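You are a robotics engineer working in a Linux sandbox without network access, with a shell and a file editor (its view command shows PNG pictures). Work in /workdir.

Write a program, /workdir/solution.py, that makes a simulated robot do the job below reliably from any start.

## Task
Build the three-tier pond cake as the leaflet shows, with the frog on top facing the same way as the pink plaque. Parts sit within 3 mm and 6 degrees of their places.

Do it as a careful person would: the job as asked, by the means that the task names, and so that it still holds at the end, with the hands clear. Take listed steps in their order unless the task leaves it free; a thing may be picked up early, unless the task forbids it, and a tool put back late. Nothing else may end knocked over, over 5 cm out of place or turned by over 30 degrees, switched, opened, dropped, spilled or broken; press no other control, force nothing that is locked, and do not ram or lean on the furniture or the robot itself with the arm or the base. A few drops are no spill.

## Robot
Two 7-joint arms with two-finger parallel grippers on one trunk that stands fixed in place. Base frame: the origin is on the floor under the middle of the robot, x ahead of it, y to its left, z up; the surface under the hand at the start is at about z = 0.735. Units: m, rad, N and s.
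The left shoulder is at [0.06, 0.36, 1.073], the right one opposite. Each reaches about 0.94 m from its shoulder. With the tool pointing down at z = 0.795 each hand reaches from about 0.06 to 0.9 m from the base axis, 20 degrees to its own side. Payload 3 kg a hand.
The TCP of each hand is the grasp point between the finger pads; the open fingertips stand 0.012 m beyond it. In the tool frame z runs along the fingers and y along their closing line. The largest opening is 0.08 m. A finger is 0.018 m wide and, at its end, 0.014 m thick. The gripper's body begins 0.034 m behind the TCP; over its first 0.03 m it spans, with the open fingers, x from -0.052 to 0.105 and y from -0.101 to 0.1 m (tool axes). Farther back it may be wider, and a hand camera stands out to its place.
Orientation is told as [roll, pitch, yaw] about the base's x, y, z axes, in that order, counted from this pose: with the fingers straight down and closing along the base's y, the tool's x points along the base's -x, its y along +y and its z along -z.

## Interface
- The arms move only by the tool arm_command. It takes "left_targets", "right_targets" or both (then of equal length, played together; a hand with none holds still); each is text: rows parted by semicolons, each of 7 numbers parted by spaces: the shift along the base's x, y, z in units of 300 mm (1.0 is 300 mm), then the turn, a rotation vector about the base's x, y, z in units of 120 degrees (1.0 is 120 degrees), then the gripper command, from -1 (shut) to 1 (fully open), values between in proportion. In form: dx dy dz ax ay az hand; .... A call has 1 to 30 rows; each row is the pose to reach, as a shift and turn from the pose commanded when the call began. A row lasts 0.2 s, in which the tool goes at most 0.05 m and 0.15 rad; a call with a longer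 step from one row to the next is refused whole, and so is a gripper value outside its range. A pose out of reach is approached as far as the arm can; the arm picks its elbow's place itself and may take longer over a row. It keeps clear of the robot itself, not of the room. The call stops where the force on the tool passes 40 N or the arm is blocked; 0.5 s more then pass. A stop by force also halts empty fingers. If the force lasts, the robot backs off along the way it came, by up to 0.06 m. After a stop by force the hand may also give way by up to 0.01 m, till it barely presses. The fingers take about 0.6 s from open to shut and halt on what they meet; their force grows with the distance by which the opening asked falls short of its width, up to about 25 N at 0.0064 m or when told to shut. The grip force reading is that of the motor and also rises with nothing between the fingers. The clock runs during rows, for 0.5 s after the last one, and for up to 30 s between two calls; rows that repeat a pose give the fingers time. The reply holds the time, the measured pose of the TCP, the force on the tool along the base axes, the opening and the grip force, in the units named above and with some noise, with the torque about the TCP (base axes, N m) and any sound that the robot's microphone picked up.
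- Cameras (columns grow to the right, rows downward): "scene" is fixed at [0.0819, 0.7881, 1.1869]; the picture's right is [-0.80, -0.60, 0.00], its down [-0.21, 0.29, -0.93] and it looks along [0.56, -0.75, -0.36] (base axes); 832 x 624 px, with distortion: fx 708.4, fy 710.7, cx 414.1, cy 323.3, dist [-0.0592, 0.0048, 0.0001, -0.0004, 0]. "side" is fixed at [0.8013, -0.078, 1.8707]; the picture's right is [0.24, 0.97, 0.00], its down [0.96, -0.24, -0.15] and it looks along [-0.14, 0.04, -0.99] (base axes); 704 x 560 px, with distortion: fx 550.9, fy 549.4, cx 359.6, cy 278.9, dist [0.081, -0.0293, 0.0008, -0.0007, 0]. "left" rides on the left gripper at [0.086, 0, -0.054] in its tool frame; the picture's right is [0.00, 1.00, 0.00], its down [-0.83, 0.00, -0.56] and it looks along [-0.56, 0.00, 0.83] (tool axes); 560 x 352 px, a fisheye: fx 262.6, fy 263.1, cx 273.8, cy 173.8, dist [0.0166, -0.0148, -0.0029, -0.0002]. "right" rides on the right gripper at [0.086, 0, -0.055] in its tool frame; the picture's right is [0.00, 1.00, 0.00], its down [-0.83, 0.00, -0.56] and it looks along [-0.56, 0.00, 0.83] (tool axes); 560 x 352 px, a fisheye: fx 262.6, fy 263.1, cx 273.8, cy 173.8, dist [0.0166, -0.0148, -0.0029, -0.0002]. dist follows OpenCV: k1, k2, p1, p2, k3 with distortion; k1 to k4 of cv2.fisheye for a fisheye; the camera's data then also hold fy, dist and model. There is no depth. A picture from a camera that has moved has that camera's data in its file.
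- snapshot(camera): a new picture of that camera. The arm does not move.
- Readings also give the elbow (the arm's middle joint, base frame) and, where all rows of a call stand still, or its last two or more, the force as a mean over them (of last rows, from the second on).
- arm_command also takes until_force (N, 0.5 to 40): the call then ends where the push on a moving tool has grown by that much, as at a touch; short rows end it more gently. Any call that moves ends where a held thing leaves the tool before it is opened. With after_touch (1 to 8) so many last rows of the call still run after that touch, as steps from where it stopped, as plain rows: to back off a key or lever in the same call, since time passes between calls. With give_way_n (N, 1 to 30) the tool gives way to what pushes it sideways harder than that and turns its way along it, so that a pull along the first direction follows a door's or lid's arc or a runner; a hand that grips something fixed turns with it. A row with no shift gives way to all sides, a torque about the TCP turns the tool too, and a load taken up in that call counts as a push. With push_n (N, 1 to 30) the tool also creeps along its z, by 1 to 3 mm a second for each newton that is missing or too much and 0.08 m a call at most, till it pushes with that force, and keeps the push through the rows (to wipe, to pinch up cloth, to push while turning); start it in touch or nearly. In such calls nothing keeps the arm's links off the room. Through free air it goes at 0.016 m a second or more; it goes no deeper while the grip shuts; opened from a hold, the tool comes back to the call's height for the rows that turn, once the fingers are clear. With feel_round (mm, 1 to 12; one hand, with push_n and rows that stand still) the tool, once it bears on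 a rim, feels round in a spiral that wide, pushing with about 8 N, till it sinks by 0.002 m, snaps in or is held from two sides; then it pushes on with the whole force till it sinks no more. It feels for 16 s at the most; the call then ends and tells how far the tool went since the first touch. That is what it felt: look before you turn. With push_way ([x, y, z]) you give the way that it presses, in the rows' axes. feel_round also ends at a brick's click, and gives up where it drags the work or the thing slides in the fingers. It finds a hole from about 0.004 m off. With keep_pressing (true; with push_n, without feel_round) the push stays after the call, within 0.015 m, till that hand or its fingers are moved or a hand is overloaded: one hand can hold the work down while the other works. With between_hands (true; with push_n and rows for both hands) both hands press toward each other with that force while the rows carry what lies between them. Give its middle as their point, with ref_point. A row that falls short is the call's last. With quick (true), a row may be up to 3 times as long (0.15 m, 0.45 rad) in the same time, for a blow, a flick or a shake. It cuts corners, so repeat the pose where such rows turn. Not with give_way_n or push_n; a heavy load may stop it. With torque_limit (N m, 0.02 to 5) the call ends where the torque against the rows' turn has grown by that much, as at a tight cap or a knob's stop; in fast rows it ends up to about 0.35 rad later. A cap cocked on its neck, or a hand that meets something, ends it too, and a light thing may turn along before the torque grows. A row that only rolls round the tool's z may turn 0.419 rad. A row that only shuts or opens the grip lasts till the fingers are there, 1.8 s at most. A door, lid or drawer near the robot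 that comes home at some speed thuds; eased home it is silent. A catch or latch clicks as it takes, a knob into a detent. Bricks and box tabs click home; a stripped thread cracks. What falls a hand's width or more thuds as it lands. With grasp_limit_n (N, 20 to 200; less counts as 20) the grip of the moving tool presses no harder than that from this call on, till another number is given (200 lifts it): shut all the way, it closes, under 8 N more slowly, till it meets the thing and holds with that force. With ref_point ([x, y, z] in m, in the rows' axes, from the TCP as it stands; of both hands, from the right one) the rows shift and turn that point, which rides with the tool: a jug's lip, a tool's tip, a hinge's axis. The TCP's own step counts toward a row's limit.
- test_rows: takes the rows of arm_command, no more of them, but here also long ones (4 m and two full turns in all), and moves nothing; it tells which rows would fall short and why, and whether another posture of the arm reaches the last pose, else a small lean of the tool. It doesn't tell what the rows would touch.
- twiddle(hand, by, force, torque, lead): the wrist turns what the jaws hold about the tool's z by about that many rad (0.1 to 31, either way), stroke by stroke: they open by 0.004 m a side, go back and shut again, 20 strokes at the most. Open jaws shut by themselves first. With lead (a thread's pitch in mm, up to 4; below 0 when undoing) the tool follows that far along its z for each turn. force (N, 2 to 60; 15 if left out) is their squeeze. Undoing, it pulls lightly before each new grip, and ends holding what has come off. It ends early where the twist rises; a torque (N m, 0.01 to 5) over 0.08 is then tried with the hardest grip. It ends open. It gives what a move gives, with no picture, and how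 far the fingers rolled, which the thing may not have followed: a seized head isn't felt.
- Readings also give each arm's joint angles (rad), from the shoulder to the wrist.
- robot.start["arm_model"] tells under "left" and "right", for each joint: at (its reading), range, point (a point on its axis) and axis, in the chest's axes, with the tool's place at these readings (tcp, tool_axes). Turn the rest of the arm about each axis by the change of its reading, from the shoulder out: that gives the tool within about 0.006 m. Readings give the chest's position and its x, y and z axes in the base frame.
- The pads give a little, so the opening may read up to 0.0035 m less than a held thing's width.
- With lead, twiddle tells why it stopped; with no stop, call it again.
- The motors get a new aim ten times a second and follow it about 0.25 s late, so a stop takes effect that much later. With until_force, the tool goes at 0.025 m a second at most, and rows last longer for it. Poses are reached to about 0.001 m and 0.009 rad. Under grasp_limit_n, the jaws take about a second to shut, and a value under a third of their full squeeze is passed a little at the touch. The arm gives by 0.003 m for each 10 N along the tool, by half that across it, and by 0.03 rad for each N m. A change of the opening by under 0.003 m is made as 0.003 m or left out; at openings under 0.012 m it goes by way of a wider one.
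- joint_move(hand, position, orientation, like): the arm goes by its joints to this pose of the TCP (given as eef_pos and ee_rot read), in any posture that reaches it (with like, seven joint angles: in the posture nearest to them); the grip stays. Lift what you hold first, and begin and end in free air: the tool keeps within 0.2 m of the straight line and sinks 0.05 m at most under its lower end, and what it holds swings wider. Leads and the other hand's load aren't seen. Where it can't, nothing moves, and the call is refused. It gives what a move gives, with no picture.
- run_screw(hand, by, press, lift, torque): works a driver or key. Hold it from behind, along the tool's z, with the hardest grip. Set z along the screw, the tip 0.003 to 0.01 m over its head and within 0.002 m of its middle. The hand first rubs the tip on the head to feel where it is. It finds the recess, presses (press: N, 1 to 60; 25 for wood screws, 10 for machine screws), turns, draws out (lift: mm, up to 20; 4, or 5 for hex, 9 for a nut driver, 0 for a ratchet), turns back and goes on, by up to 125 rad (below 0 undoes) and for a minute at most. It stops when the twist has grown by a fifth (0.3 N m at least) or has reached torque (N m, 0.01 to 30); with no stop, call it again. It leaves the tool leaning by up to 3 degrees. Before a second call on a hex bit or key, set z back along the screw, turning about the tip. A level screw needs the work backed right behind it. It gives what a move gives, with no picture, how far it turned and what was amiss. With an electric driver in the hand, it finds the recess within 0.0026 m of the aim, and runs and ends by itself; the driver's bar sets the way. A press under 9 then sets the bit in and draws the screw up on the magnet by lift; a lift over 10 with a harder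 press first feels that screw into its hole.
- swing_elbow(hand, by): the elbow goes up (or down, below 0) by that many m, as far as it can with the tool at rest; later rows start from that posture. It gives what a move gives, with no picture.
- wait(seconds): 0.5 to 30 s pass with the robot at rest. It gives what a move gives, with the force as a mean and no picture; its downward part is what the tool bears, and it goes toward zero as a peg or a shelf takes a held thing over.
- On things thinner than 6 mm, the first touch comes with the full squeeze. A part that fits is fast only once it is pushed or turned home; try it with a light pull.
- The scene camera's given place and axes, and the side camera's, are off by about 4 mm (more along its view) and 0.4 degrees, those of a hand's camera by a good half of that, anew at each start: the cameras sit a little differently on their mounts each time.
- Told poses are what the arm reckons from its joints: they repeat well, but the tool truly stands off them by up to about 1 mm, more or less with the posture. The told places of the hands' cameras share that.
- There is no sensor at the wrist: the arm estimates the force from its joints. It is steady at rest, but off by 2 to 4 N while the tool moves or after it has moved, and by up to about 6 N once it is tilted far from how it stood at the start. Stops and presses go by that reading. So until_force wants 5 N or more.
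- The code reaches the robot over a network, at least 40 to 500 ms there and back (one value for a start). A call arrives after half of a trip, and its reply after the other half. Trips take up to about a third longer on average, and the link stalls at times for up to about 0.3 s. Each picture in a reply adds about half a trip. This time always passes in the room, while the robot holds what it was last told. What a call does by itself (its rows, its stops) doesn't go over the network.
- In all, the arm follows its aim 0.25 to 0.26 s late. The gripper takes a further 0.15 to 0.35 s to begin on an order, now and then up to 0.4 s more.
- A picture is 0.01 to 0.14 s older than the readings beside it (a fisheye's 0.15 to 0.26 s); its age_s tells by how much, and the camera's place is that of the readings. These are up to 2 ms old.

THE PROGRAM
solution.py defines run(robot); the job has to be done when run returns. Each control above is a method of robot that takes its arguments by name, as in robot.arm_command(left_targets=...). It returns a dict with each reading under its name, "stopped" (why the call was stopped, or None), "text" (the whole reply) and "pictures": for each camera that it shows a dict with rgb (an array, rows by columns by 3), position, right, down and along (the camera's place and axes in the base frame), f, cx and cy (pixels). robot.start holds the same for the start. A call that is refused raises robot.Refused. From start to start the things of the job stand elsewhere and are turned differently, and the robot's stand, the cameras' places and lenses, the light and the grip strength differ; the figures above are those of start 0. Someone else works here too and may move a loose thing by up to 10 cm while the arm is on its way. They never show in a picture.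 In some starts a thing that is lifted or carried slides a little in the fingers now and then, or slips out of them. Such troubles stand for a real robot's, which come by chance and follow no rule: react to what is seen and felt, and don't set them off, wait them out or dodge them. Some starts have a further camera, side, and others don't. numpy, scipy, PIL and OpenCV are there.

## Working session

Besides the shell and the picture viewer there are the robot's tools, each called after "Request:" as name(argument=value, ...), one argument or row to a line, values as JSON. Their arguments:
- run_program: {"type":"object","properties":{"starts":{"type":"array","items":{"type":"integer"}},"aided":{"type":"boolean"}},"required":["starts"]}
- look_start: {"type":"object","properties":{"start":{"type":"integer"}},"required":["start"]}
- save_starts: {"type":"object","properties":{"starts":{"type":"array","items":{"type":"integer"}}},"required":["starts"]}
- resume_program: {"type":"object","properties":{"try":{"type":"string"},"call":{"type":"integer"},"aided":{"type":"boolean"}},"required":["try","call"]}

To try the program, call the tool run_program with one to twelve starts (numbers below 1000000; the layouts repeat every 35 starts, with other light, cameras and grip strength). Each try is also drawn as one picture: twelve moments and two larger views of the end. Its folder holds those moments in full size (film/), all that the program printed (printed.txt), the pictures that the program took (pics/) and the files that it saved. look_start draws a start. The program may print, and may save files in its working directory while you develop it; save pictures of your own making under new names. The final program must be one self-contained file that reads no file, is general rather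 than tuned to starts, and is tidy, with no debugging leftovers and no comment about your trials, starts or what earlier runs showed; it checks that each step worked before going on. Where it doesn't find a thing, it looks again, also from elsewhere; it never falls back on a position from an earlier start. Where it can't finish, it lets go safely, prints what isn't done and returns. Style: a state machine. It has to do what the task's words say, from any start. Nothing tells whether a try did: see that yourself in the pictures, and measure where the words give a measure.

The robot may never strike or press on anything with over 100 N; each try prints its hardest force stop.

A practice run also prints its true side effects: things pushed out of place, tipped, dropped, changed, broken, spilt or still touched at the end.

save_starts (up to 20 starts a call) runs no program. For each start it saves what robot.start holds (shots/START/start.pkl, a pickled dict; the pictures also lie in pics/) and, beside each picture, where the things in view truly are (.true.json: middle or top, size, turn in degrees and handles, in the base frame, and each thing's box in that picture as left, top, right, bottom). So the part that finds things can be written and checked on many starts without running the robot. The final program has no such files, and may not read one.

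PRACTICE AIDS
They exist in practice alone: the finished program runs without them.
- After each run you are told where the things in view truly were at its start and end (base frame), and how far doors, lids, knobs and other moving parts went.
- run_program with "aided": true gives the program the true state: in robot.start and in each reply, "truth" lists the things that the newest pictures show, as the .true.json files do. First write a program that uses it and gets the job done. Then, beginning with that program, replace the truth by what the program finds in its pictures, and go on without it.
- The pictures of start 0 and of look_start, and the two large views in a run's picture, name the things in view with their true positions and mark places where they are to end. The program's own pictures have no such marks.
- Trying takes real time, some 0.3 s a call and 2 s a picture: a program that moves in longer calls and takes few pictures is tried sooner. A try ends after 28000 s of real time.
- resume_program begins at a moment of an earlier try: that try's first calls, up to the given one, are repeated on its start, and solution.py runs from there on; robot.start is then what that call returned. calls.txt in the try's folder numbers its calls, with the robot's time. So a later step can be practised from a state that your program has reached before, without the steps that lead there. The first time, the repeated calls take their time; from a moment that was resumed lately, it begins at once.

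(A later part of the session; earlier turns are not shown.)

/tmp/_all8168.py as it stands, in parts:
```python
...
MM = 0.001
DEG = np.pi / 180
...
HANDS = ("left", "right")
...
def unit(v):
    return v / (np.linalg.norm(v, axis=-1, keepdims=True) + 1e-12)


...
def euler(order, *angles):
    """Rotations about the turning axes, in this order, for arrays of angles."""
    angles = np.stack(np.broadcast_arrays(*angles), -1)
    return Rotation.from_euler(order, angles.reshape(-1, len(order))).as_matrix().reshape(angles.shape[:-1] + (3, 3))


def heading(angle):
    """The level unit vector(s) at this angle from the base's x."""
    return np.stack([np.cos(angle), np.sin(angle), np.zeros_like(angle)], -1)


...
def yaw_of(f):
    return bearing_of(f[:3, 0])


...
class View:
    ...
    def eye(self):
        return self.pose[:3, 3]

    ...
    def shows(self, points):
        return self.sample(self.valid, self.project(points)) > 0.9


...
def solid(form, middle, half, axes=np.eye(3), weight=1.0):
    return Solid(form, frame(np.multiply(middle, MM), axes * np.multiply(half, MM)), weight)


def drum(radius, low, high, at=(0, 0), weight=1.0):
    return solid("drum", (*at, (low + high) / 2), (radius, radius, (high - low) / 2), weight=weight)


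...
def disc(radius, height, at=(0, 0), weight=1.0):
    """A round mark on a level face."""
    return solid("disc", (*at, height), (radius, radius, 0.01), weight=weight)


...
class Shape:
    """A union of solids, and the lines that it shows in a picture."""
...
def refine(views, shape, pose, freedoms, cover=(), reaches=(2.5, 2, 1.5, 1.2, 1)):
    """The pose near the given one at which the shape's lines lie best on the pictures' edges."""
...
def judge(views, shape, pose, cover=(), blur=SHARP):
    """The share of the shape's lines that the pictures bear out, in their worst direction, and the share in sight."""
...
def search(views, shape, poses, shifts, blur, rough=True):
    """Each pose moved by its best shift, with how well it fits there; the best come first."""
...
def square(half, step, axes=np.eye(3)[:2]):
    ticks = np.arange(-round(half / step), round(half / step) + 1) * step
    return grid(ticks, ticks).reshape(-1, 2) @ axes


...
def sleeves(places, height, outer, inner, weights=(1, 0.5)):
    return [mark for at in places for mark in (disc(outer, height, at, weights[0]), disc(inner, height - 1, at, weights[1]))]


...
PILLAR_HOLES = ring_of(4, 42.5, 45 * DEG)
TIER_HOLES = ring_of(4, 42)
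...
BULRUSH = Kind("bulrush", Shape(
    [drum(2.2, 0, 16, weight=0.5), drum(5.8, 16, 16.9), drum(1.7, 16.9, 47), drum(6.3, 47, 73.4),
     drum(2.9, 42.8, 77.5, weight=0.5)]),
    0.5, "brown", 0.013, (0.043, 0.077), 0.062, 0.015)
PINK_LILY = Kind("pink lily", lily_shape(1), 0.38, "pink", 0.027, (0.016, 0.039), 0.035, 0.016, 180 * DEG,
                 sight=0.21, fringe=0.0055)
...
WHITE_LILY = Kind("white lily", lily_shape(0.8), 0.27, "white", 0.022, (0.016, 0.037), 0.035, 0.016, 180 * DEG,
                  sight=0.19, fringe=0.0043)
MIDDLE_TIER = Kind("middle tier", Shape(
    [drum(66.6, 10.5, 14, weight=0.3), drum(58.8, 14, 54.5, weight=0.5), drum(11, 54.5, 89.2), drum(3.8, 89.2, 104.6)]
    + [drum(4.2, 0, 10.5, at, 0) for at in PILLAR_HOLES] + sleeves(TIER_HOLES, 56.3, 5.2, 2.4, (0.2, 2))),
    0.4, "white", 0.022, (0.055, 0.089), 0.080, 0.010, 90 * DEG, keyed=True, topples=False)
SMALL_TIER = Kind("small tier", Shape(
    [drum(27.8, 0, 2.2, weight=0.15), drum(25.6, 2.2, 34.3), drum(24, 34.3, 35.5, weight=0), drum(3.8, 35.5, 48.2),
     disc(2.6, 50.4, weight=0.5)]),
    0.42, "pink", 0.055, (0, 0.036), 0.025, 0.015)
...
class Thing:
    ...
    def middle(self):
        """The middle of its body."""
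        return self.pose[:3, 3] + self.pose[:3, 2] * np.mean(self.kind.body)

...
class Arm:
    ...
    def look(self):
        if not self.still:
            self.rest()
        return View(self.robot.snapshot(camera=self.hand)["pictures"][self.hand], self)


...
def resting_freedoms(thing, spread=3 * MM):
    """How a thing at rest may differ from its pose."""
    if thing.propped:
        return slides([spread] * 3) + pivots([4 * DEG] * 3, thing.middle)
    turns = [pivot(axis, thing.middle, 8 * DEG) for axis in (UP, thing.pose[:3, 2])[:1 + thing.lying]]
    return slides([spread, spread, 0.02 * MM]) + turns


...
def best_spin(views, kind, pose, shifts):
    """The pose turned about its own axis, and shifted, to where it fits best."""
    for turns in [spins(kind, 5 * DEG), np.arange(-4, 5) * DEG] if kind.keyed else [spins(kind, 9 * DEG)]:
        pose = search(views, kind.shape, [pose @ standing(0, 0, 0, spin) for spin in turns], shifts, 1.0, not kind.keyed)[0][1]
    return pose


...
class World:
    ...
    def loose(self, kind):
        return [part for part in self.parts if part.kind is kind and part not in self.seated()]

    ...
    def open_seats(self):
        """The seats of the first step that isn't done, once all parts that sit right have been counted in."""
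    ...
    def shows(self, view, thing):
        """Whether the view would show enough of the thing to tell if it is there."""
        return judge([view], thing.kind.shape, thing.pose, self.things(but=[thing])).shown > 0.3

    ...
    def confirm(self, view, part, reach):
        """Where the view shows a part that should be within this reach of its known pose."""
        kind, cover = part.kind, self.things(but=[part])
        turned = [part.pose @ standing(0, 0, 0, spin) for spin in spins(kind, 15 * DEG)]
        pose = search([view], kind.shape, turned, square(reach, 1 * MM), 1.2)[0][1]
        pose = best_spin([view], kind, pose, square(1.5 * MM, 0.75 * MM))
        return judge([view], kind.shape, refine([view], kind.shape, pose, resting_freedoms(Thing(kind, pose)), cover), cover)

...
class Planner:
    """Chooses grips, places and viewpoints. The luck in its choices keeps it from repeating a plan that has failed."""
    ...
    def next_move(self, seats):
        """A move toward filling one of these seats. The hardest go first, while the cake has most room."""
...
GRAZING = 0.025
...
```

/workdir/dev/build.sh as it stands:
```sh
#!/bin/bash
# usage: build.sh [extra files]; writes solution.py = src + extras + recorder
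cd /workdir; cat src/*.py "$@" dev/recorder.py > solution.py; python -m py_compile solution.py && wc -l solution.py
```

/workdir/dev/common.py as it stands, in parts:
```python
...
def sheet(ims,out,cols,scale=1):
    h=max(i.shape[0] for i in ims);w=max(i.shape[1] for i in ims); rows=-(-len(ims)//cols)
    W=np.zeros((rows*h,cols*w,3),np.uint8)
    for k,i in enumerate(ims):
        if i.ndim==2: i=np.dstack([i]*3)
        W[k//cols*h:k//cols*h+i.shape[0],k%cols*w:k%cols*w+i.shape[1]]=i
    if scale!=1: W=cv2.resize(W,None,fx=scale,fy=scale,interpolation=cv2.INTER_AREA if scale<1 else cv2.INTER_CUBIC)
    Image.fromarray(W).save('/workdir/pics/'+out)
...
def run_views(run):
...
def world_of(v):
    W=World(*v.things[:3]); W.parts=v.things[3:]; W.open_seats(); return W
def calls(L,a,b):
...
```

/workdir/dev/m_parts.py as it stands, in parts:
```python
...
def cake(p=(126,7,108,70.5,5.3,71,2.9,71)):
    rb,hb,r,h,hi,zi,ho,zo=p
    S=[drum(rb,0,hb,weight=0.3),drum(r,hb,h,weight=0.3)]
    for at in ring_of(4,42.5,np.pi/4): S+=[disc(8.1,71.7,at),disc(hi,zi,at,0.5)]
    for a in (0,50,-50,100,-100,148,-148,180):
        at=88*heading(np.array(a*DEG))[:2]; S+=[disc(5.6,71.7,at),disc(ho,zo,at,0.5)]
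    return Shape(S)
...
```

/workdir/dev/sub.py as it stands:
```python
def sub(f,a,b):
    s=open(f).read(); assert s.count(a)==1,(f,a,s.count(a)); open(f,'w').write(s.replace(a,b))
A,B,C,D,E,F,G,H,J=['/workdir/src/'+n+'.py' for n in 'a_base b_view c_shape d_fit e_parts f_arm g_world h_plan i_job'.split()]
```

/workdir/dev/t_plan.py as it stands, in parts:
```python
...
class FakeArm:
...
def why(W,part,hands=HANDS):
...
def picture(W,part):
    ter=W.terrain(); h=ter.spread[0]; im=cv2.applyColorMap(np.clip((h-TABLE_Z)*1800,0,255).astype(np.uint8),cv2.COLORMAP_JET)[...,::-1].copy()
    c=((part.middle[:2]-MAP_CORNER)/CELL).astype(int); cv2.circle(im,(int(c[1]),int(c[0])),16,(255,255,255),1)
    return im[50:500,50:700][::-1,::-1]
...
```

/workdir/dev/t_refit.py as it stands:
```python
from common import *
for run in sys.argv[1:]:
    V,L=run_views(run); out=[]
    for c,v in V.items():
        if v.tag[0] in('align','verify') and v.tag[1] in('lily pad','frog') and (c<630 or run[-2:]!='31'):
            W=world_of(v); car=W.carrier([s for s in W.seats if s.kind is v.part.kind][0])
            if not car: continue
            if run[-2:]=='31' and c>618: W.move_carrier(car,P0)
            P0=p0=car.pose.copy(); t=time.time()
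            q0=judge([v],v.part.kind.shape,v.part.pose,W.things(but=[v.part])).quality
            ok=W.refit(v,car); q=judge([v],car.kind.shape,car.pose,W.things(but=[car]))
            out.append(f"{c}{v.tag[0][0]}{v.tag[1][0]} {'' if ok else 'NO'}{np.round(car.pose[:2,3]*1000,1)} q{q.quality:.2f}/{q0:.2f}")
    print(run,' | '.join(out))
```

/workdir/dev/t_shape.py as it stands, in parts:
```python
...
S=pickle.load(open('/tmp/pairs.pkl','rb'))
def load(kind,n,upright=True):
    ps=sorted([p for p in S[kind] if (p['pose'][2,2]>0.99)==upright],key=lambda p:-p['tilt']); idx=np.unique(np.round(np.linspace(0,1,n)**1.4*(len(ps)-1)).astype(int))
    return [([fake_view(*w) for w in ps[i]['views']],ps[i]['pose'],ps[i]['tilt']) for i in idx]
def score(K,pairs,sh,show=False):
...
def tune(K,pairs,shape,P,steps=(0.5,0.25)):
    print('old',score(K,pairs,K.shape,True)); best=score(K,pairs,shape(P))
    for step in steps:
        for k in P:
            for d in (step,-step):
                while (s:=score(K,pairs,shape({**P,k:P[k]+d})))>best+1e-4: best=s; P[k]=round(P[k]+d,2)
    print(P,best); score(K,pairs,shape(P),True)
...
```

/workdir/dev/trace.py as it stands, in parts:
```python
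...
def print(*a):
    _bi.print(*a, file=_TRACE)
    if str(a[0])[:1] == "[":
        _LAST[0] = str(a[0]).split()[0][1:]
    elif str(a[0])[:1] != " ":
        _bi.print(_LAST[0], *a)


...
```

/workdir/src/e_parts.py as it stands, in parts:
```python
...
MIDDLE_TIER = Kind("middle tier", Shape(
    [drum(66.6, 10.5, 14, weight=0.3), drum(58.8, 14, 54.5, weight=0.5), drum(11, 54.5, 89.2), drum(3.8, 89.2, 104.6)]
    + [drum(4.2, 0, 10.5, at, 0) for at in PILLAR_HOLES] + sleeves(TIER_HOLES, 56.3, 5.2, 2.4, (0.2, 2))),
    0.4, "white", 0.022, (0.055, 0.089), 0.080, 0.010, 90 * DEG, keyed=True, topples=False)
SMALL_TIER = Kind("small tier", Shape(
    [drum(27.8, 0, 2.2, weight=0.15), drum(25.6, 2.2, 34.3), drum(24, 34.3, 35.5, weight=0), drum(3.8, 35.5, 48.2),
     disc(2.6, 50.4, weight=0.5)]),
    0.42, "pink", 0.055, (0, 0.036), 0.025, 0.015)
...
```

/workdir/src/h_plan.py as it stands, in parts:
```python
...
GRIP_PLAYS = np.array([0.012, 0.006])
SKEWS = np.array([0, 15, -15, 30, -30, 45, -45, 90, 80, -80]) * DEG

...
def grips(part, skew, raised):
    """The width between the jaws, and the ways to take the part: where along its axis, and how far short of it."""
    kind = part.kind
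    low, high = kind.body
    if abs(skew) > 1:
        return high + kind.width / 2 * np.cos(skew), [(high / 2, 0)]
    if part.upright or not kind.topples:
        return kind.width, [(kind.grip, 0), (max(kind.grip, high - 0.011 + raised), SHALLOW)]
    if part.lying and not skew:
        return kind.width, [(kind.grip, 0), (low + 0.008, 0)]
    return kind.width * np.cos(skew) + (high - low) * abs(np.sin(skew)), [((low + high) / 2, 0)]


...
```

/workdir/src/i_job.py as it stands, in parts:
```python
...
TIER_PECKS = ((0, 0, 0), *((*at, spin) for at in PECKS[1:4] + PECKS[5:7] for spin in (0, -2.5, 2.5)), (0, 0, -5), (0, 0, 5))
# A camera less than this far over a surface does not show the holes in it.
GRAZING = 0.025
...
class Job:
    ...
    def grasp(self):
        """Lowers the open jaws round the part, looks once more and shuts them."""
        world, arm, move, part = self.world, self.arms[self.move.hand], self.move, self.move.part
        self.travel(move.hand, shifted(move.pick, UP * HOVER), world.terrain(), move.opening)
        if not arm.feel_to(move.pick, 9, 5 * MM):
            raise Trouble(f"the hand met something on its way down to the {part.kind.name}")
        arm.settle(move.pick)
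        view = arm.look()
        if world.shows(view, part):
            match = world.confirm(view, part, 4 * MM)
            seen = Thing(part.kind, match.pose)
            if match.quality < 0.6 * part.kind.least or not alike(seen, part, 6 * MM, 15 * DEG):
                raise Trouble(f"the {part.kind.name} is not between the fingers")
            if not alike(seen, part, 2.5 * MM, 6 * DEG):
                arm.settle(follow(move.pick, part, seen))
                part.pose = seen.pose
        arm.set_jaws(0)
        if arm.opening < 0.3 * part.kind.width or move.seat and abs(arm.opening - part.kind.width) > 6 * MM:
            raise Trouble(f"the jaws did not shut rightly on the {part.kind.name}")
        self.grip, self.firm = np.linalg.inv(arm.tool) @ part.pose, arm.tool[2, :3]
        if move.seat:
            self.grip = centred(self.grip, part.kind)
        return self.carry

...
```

```bash
cd /workdir; export OPENBLAS_NUM_THREADS=1; PYTHONPATH=dev python - <<'EOF'
from sub import *
sub(E,'''    [drum(66.6, 10.5, 14, weight=0.3), drum(58.8, 14, 54.5, weight=0.5), drum(11, 54.5, 89.2), drum(3.8, 89.2, 104.6)]
    + [drum(4.2, 0, 10.5, at, 0) for at in PILLAR_HOLES] + sleeves(TIER_HOLES, 56.3, 5.2, 2.4, (0.2, 2))),''',
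'''    [drum(65.6, 10.5, 13.4, weight=0), disc(65.8, 13.6, weight=0.5), drum(58, 13.4, 20, weight=0),
     drum(58.6, 20, 54.4, weight=0.5), drum(11, 55.8, 89), drum(3.8, 89, 103.6)]
    + [drum(4.2, 0, 10.5, at, 0) for at in PILLAR_HOLES] + sleeves(TIER_HOLES, 56, 5.2, 2.6, (0.2, 2))),''')
sub(E,'''    [drum(27.8, 0, 2.2, weight=0.15), drum(25.6, 2.2, 34.3), drum(24, 34.3, 35.5, weight=0), drum(3.8, 35.5, 48.2),
     disc(2.6, 50.4, weight=0.5)]),''','''    [drum(28.2, 0, 2.5, weight=0.15), drum(26.4, 1, 33.5), drum(26.9, 32.6, 34.2, weight=0), disc(25.4, 34.2),
     drum(3.8, 35.2, 49), disc(2.6, 50.2, weight=0.5)]),''')
sub(J,'''        view = arm.look()
        if world.shows(view, part):
            match = world.confirm(view, part, 4 * MM)''','''        view = arm.look()
        if view.eye[2] > part.middle[2] + GRAZING and world.shows(view, part):
            match = world.confirm(view, part, 4 * MM)''')
sub(J,"# A camera less than this far over a surface does not show the holes in it.","# A camera less than this far over a thing shows neither its holes nor how far away it is.")
EOF
cat > dev/t_tmp.py <<'EOF'
from t_shape import *
for K in (SMALL_TIER,MIDDLE_TIER): print(score(K,load(K.name,15),K.shape,True))
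# the lilies and bulrushes seen from low down
for K in (PINK_LILY,WHITE_LILY,BULRUSH):
  for up in (True,False):
    out=[]
    for views,pose,t in load(K.name,7,up):
        fr=resting_freedoms(Thing(K,pose)); one=[]
        for v in views:
            po=best_spin([v],K,search([v],K.shape,[pose],square(0.004,0.001),1.2)[0][1],square(0.0015,0.00075)); one.append(refine([v],K.shape,po,fr))
        d=Thing(K,one[1]).middle-Thing(K,one[0]).middle
        out.append(f"{t}: "+' '.join(f"{judge([v],K.shape,o).quality:.2f}" for v,o in zip(views,one))+f" {d@unit((one[0][:3,3]-views[1].eye)*(1,1,0))*1000:.1f}")
    print(K.name,up,' | '.join(out))
EOF
python dev/t_tmp.py; python dev/t_refit.py 020_start31 019_start1 020_start21
```

```text
22: 0.83 0.90 1.0 | 12: 1.00 1.05 0.8 | 12: 1.12 0.60 2.5 | 12: 0.90 0.99 0.3 | 0: 1.00 1.01 0.2 | 0: 0.86 0.83 0.6 | 0: 0.94 0.90 0.5 | 0: 0.95 0.95 0.7 | -12: 0.72 0.92 0.4 | -12: 0.82 0.96 1.0 | -24: 0.84 0.84 0.2 | -24: 0.83 1.06 0.3 | -24: 1.02 0.89 0.3 | -36: 0.89 1.02 0.1
0.9611904385021001
29: 0.94 0.75 0.7 | 22: 0.80 0.92 0.8 | 22: 0.86 0.82 0.5 | 12: 0.87 0.93 0.1 | 12: 0.95 0.99 0.4 | 0: 0.95 0.95 0.2 | 0: 0.98 1.02 0.5 | 0: 0.94 1.00 0.2 | 0: 0.95 0.96 0.6 | 0: 0.91 0.98 0.6 | 0: 0.92 0.96 0.3 | 0: 0.95 0.98 0.3 | -12: 0.98 0.96 0.4 | -24: 1.05 0.97 0.5
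0.9546310315719101
pink lily True 22: 0.64 0.52 -2.2 | 12: 0.61 0.56 -2.5 | 12: 0.56 0.46 -1.3 | 12: 0.56 0.63 -0.7
pink lily False 29: 0.85 0.48 1.8 | 29: 0.93 0.62 -1.5 | 22: 0.61 0.51 -3.1 | 0: 0.99 0.91 -0.8 | -24: 0.67 0.88 -0.3 | -36: 0.72 0.85 -0.2 | -50: 0.93 0.98 0.2
white lily True 12: 0.34 0.42 -1.0 | 12: 0.52 0.31 -1.8 | 12: 0.55 0.70 -2.0
white lily False 29: 0.65 0.57 -5.3 | 22: 0.68 0.58 -2.0 | 0: 0.60 0.76 -1.3 | -6: 0.64 0.02 -2.2 | -24: 0.56 0.65 0.0 | -36: 0.71 0.81 -0.1 | -50: 0.67 0.78 -0.1
bulrush True 22: 0.86 0.59 -0.2 | 22: 0.81 0.52 -0.3 | 12: 0.78 0.65 -0.6 | 12: 0.97 0.65 -0.1 | 12: 0.92 0.73 0.2 | 12: 1.04 0.70 -0.7 | 12: 1.02 0.71 -0.3
bulrush False 21: 0.86 1.00 -1.8 | 0: 0.82 0.82 -1.2 | 0: 0.56 0.86 -1.4 | -6: 0.62 0.69 0.4 | -24: 0.47 0.43 -0.1 | -24: 0.43 0.57 -0.6
020_start31 618al [573.2   7.4] q0.29/0.92 | 621al [573.    7.9] q0.46/0.94 | 624al [573.4   7.8] q0.46/0.96 | 626al [572.7   7.6] q0.30/0.97
019_start1 513al [584.6  15.2] q0.46/0.81 | 516al [584.   14.8] q0.37/0.81 | 521vl [584.7  14.9] q0.41/0.29 | 535af [585.5  13.9] q0.57/0.52 | 538af [585.5  13.7] q0.79/0.58 | 543vf [585.6  13.9] q0.69/0.30 | 546vf [586.1  14.2] q0.78/0.23
020_start21 551al [585.1  21.1] q0.36/0.86 | 554al [584.9  20.1] q0.38/0.85 | 559vl [585.8  20. ] q0.65/0.79 | 573af [586.4  19.8] q0.99/0.49 | 576af [586.2  19.8] q1.01/0.58 | 581vf [585.7  20.1] q1.08/0.34
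```

```bash
cd /workdir; export OPENBLAS_NUM_THREADS=1; cat > dev/t_tmp.py <<'EOF'
from t_shape import *
K,scale=(PINK_LILY,1) if sys.argv[1]=='p' else (WHITE_LILY,0.8)
S[K.name]+= S['yellow lily'] if K is PINK_LILY else []
pairs=load(K.name,8,True)+load(K.name,8,False)
new=[]
for views,pose,t in pairs:
    po=best_spin(views[:1],K,pose,square(0.001,0.001)); po=refine(views,K.shape,po,resting_freedoms(Thing(K,po)))
    if min(judge([v],K.shape,po,blur=1.2).quality for v in views)>0.2: new.append((views,po,t))
def shape(p):
    petals=[solid("egg",(*((radius+p['d%d'%i])*scale*heading(angle))[:2],25.3+p['h%d'%i]+height*scale),((8.8+p['l'])*scale,(3.4+p['w'])*scale,1.1),euler("ZY",angle,-(rise+4*p['r%d'%i])*DEG))
      for i,(count,first,radius,height,rise) in enumerate(((10,0,10.9,3.5,31),(8,0,8.1,6,54),(6,17,4.4,7.4,72))) for angle in (first+np.arange(count)*360/count)*DEG]
    base=12.7*scale+p['b']
    return Shape([drum(p['pin'],p['z00'],16),drum(base-2.2,16,18,weight=0),disc(base-2.2+p['bb'],p['z0'],weight=0.5),drum(base,p['z1'],p['z2'],weight=0.7),solid("egg",(0,0,p['zc']),np.array([3.2,3.2,2.3])*scale)]+petals)
tune(K,new,shape,dict(b=0,z1=17.8,z2=25.2,z0=16,bb=0,pin=2.2,z00=0,zc=31.7,l=0,w=0,d0=0,d1=0,d2=0,h0=0,h1=0,h2=0,r0=0,r1=0,r2=0),(0.4,0.2))
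EOF
(timeout 560 python dev/t_tmp.py p > /tmp/s.txt 2>&1 &) ; time timeout 560 python dev/t_tmp.py w; sleep 15; cat /tmp/s.txt
```

```text
12: 0.34 0.42 1.0 | 12: 0.52 0.35 2.1 | 12: 0.55 0.70 2.0 | 29: 0.65 0.54 6.0 | 29: 0.53 0.44 3.4 | 12: 0.38 0.52 2.4 | 0: 0.58 0.64 1.2 | -24: 0.75 0.85 0.7 | -24: 0.56 0.74 0.5 | -36: 0.68 0.74 0.2 | -50: 0.67 0.81 0.1
old 0.5892576191385754
{'b': 0, 'z1': 18.2, 'z2': 25.4, 'z0': 16.4, 'bb': 0.4, 'pin': 2.4, 'z00': 0.8, 'zc': 31.3, 'l': -0.2, 'w': 0, 'd0': 0.2, 'd1': -0.2, 'd2': 0, 'h0': 0.6, 'h1': 0, 'h2': 0, 'r0': -0.6, 'r1': 0.2, 'r2': 0} 0.6123940533681214
12: 0.37 0.42 1.2 | 12: 0.55 0.35 2.2 | 12: 0.55 0.68 2.4 | 29: 0.66 0.58 3.7 | 29: 0.54 0.42 3.6 | 12: 0.40 0.50 2.1 | 0: 0.59 0.64 1.4 | -24: 0.65 0.89 0.8 | -24: 0.59 0.75 0.5 | -36: 0.66 0.83 0.2 | -50: 0.68 0.87 0.1
22: 0.63 0.52 2.2 | 12: 0.61 0.57 2.4 | 12: 0.56 0.46 1.3 | 12: 0.56 0.63 0.7 | 12: 0.63 0.67 1.7 | 29: 0.86 0.56 1.6 | 29: 0.93 0.64 1.7 | 22: 0.61 0.53 3.2 | 0: 0.84 0.76 0.8 | -36: 0.64 0.72 0.2 | -50: 0.72 0.81 0.4
old 0.6672752821111577
{'b': 0, 'z1': 17.8, 'z2': 25.0, 'z0': 16, 'bb': 0.2, 'pin': 2.2, 'z00': 0.4, 'zc': 32.1, 'l': -0.4, 'w': 0, 'd0': 0.4, 'd1': 0, 'd2': 0, 'h0': -0.2, 'h1': -0.2, 'h2': -0.6, 'r0': 0.2, 'r1': 0.2, 'r2': -0.2} 0.706419861777184
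22: 0.63 0.62 1.8 | 12: 0.66 0.67 2.2 | 12: 0.59 0.55 1.0 | 12: 0.58 0.68 0.4 | 12: 0.68 0.77 1.4 | 29: 0.87 0.66 0.1 | 29: 0.96 0.58 2.4 | 22: 0.62 0.52 3.2 | 0: 0.79 0.78 0.8 | -36: 0.61 0.78 0.3 | -50: 0.71 0.79 0.4
real	0m35.319s
user	0m34.621s
sys	0m0.163s
```

```bash
cd /workdir; export OPENBLAS_NUM_THREADS=1; cat > dev/t_tmp.py <<'EOF'
from t_plan import *
V,L=run_views('020_start32'); v=V[max(V)]; W=world_of(v)
part=W.loose(WHITE_LILY)[0]; print(part.middle,part.pose[:3,2],W.cake.pose[:3,3],W.leaflet.pose[:3,3],np.degrees(yaw_of(W.leaflet.pose)),W.racks.pose[:3,3])
why(W,part,['right'])
sheet([cv2.resize(picture(W,part),(650,450)),cv2.resize(V[552].rgb,(650,408))],'tmp.png',2)
EOF
python dev/t_tmp.py | cut -c1-200 | head -50
```

```text
[ 0.82180176 -0.17153046  0.74601143] [ 0.30348978 -0.9528335   0.00150887] [0.63527574 0.0204234  0.73500206] [ 0.82763608 -0.2039276   0.73500926] -11.589346982431946 [ 0.63409511 -0.26522156  0.734
right
   0 FFFFFF-FF-F-------------FFFFFF-FF-F-------------FFFFFF-FF-F-------------FFFFFF-FF-F-------------FF-FF--FF-F--FF--F---F-FFF-FF--FF-F--FF--F---F-FFFF--FF--F-FF--FF--FF-F-FFF--FF--F-FF--FF--FF-F-FF-
 -57 ---------------F-F-F-F-F-F-FFFFFFFFFFFFFFFFFFFFFFFF-F-F-F-F-F--------------------------F-F-F-F-F-FFFFFFFFFFFFFFFFFFFFFFFF-F-F-F-F-F------------------------F-F-F-F-F-F-FFFFFFFFFFFFFFFFFFFFFFFF-F-F
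```

View /workdir/pics/tmp.png

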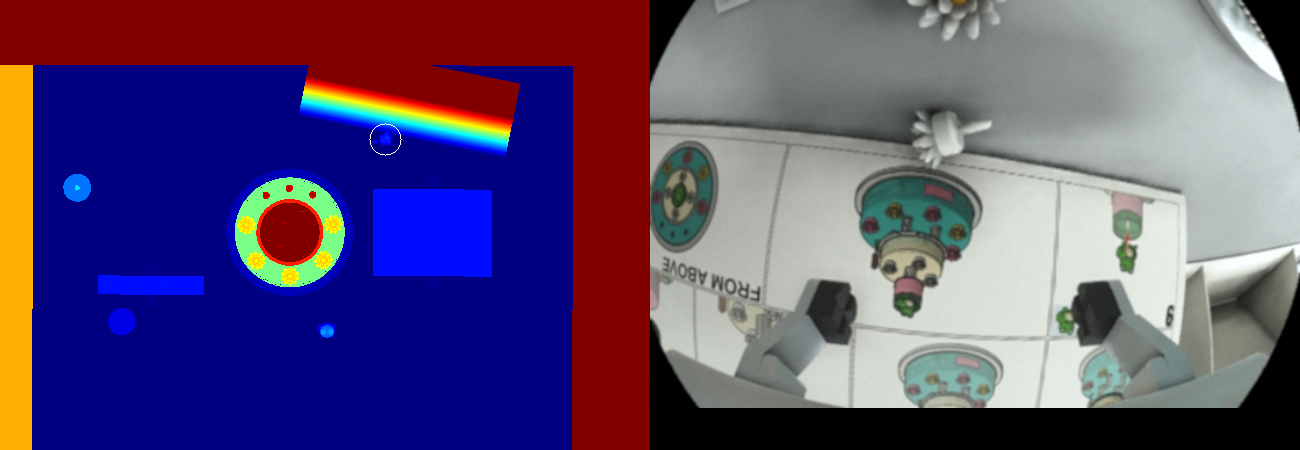

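```bash
cd /workdir; export OPENBLAS_NUM_THREADS=1; PYTHONPATH=dev python - <<'EOF'
from sub import *
sub(H,'''        return high + kind.width / 2 * np.cos(skew), [(high / 2, 0)]
''','''        span = high * abs(np.sin(skew)) + kind.width / 2 * np.cos(skew)
        return span, [(span / 2 / abs(np.sin(skew)), 0)]
''')
sub(H,"45, -45, 90, 80, -80])","45, -45, 90, 78, -78, 62, -62])")
EOF
cat > dev/t_tmp.py <<'EOF'
from t_plan import *
V,L=run_views('020_start32'); v=V[max(V)]; W=world_of(v)
part=W.loose(WHITE_LILY)[0]; t=time.time()
m=Planner(W,{h:FakeArm(h) for h in HANDS}).next_move(W.open_seats()); print(time.time()-t)
if m: print(m.part.kind.name,m.cost,m.pick.round(3),m.opening,m.place[:3,3],m.seat)
EOF
python dev/t_tmp.py | cut -c1-200 | head -50
```

```text
1.6347854137420654
white lily 4.0024549278954815 [[-0.95   0.179  0.255  0.82 ]
 [ 0.173  0.984 -0.046 -0.167]
 [-0.259  0.    -0.966  0.755]
 [ 0.     0.     0.     1.   ]] 0.04983324812642509 [ 0.4513542  -0.19148148  0.75140245] None
```

```bash
cd /workdir; export OPENBLAS_NUM_THREADS=1; cat > dev/t_tmp.py <<'EOF'
from common import *
V,L=run_views('020_start30')
for c in (97,118):
    print(c,[(np.round(t.middle*1000).tolist(),round(t.pose[2,2],1)) for t in V[c].things if t.kind is WHITE_LILY])
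calls(L,97,104)
sheet([V[c].rgb for c in (97,109,112,115)],'tmp.png',2)
EOF
python dev/t_tmp.py | cut -c1-200
```

```text
97 [([561.0, -237.0, 761.0], np.float64(1.0)), ([504.0, -67.0, 761.0], np.float64(1.0)), ([644.0, -134.0, 746.0], np.float64(-0.0)), ([551.0, -178.0, 762.0], np.float64(1.0))]
118 [([561.0, -237.0, 761.0], np.float64(1.0)), ([504.0, -67.0, 761.0], np.float64(1.0)), ([551.0, -178.0, 762.0], np.float64(1.0)), ([801.0, 448.0, 746.0], np.float64(0.0))]
97 snap left ('approach', 'white lily')
98 arm_c grasp l 9 {'until_force': 9} t183.6 [ 635.8 -130.3  754. ] [ 0.     0.101 -1.562] F [-0.8 -0.2  0.4] o50.6 
99 snap left ('grasp', 'white lily')
100 arm_c grasp l 3 {} t185.9 [ 635.8 -130.3  753.9] [ 0.     0.101 -1.562] F [-0.7 -0.3  0.1] o36.2 
101 arm_c carry l 4 {} t187.4 [ 635.6 -130.5  854.3] [ 0.     0.101 -1.562] F [-0.3 -0.3 -0.6] o36.2 
102 joint carry l 1 {} t189.4 [756.6 389.5 853.7] [-0.005  0.003 -0.002] F [-0.9 -1.2 -2. ] o36.2 
103 arm_c carry l 4 {} t190.9 [756.5 389.5 770.9] [ 0.    -0.004  0.002] F [-0.3  0.5 -1.3] o17.0 stopped in row 4 (left hand): the held thing left the tool; the commanded pose is now the measured one
```

View /workdir/pics/tmp.png

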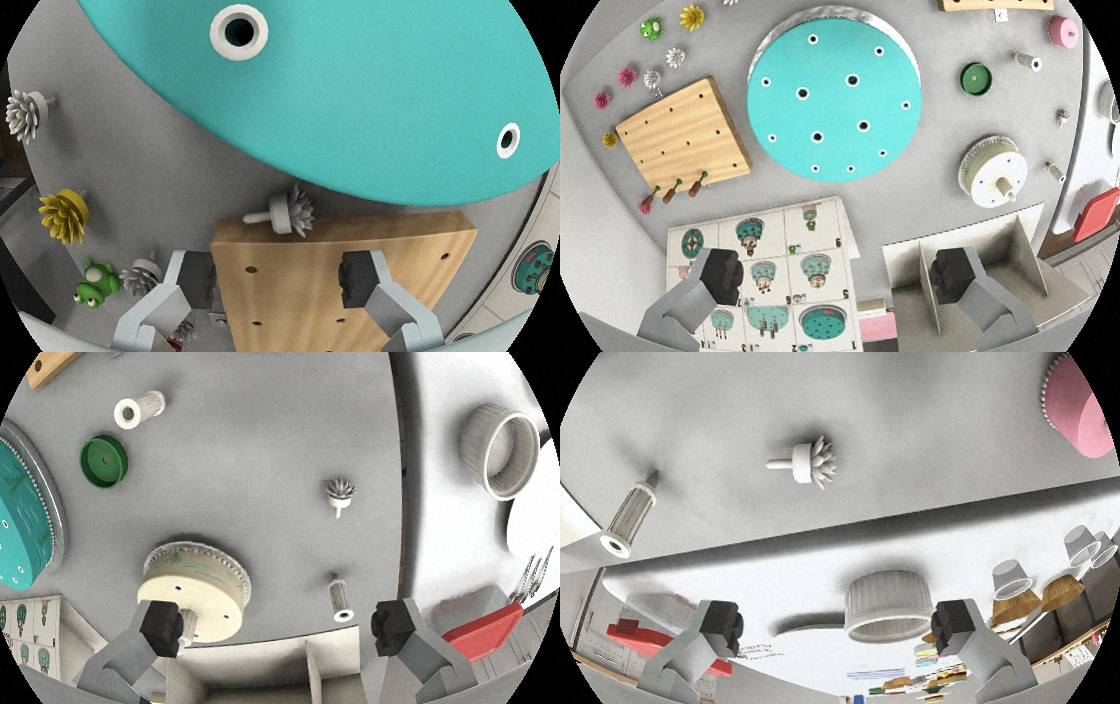

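```bash
cd /workdir; dev/build.sh dev/trace.py; df -h /workdir | tail -1; du -sh runs
```

```text
2236 solution.py
/dev/vda        252G  3.9G   78G   5% /
2.0G	runs
```

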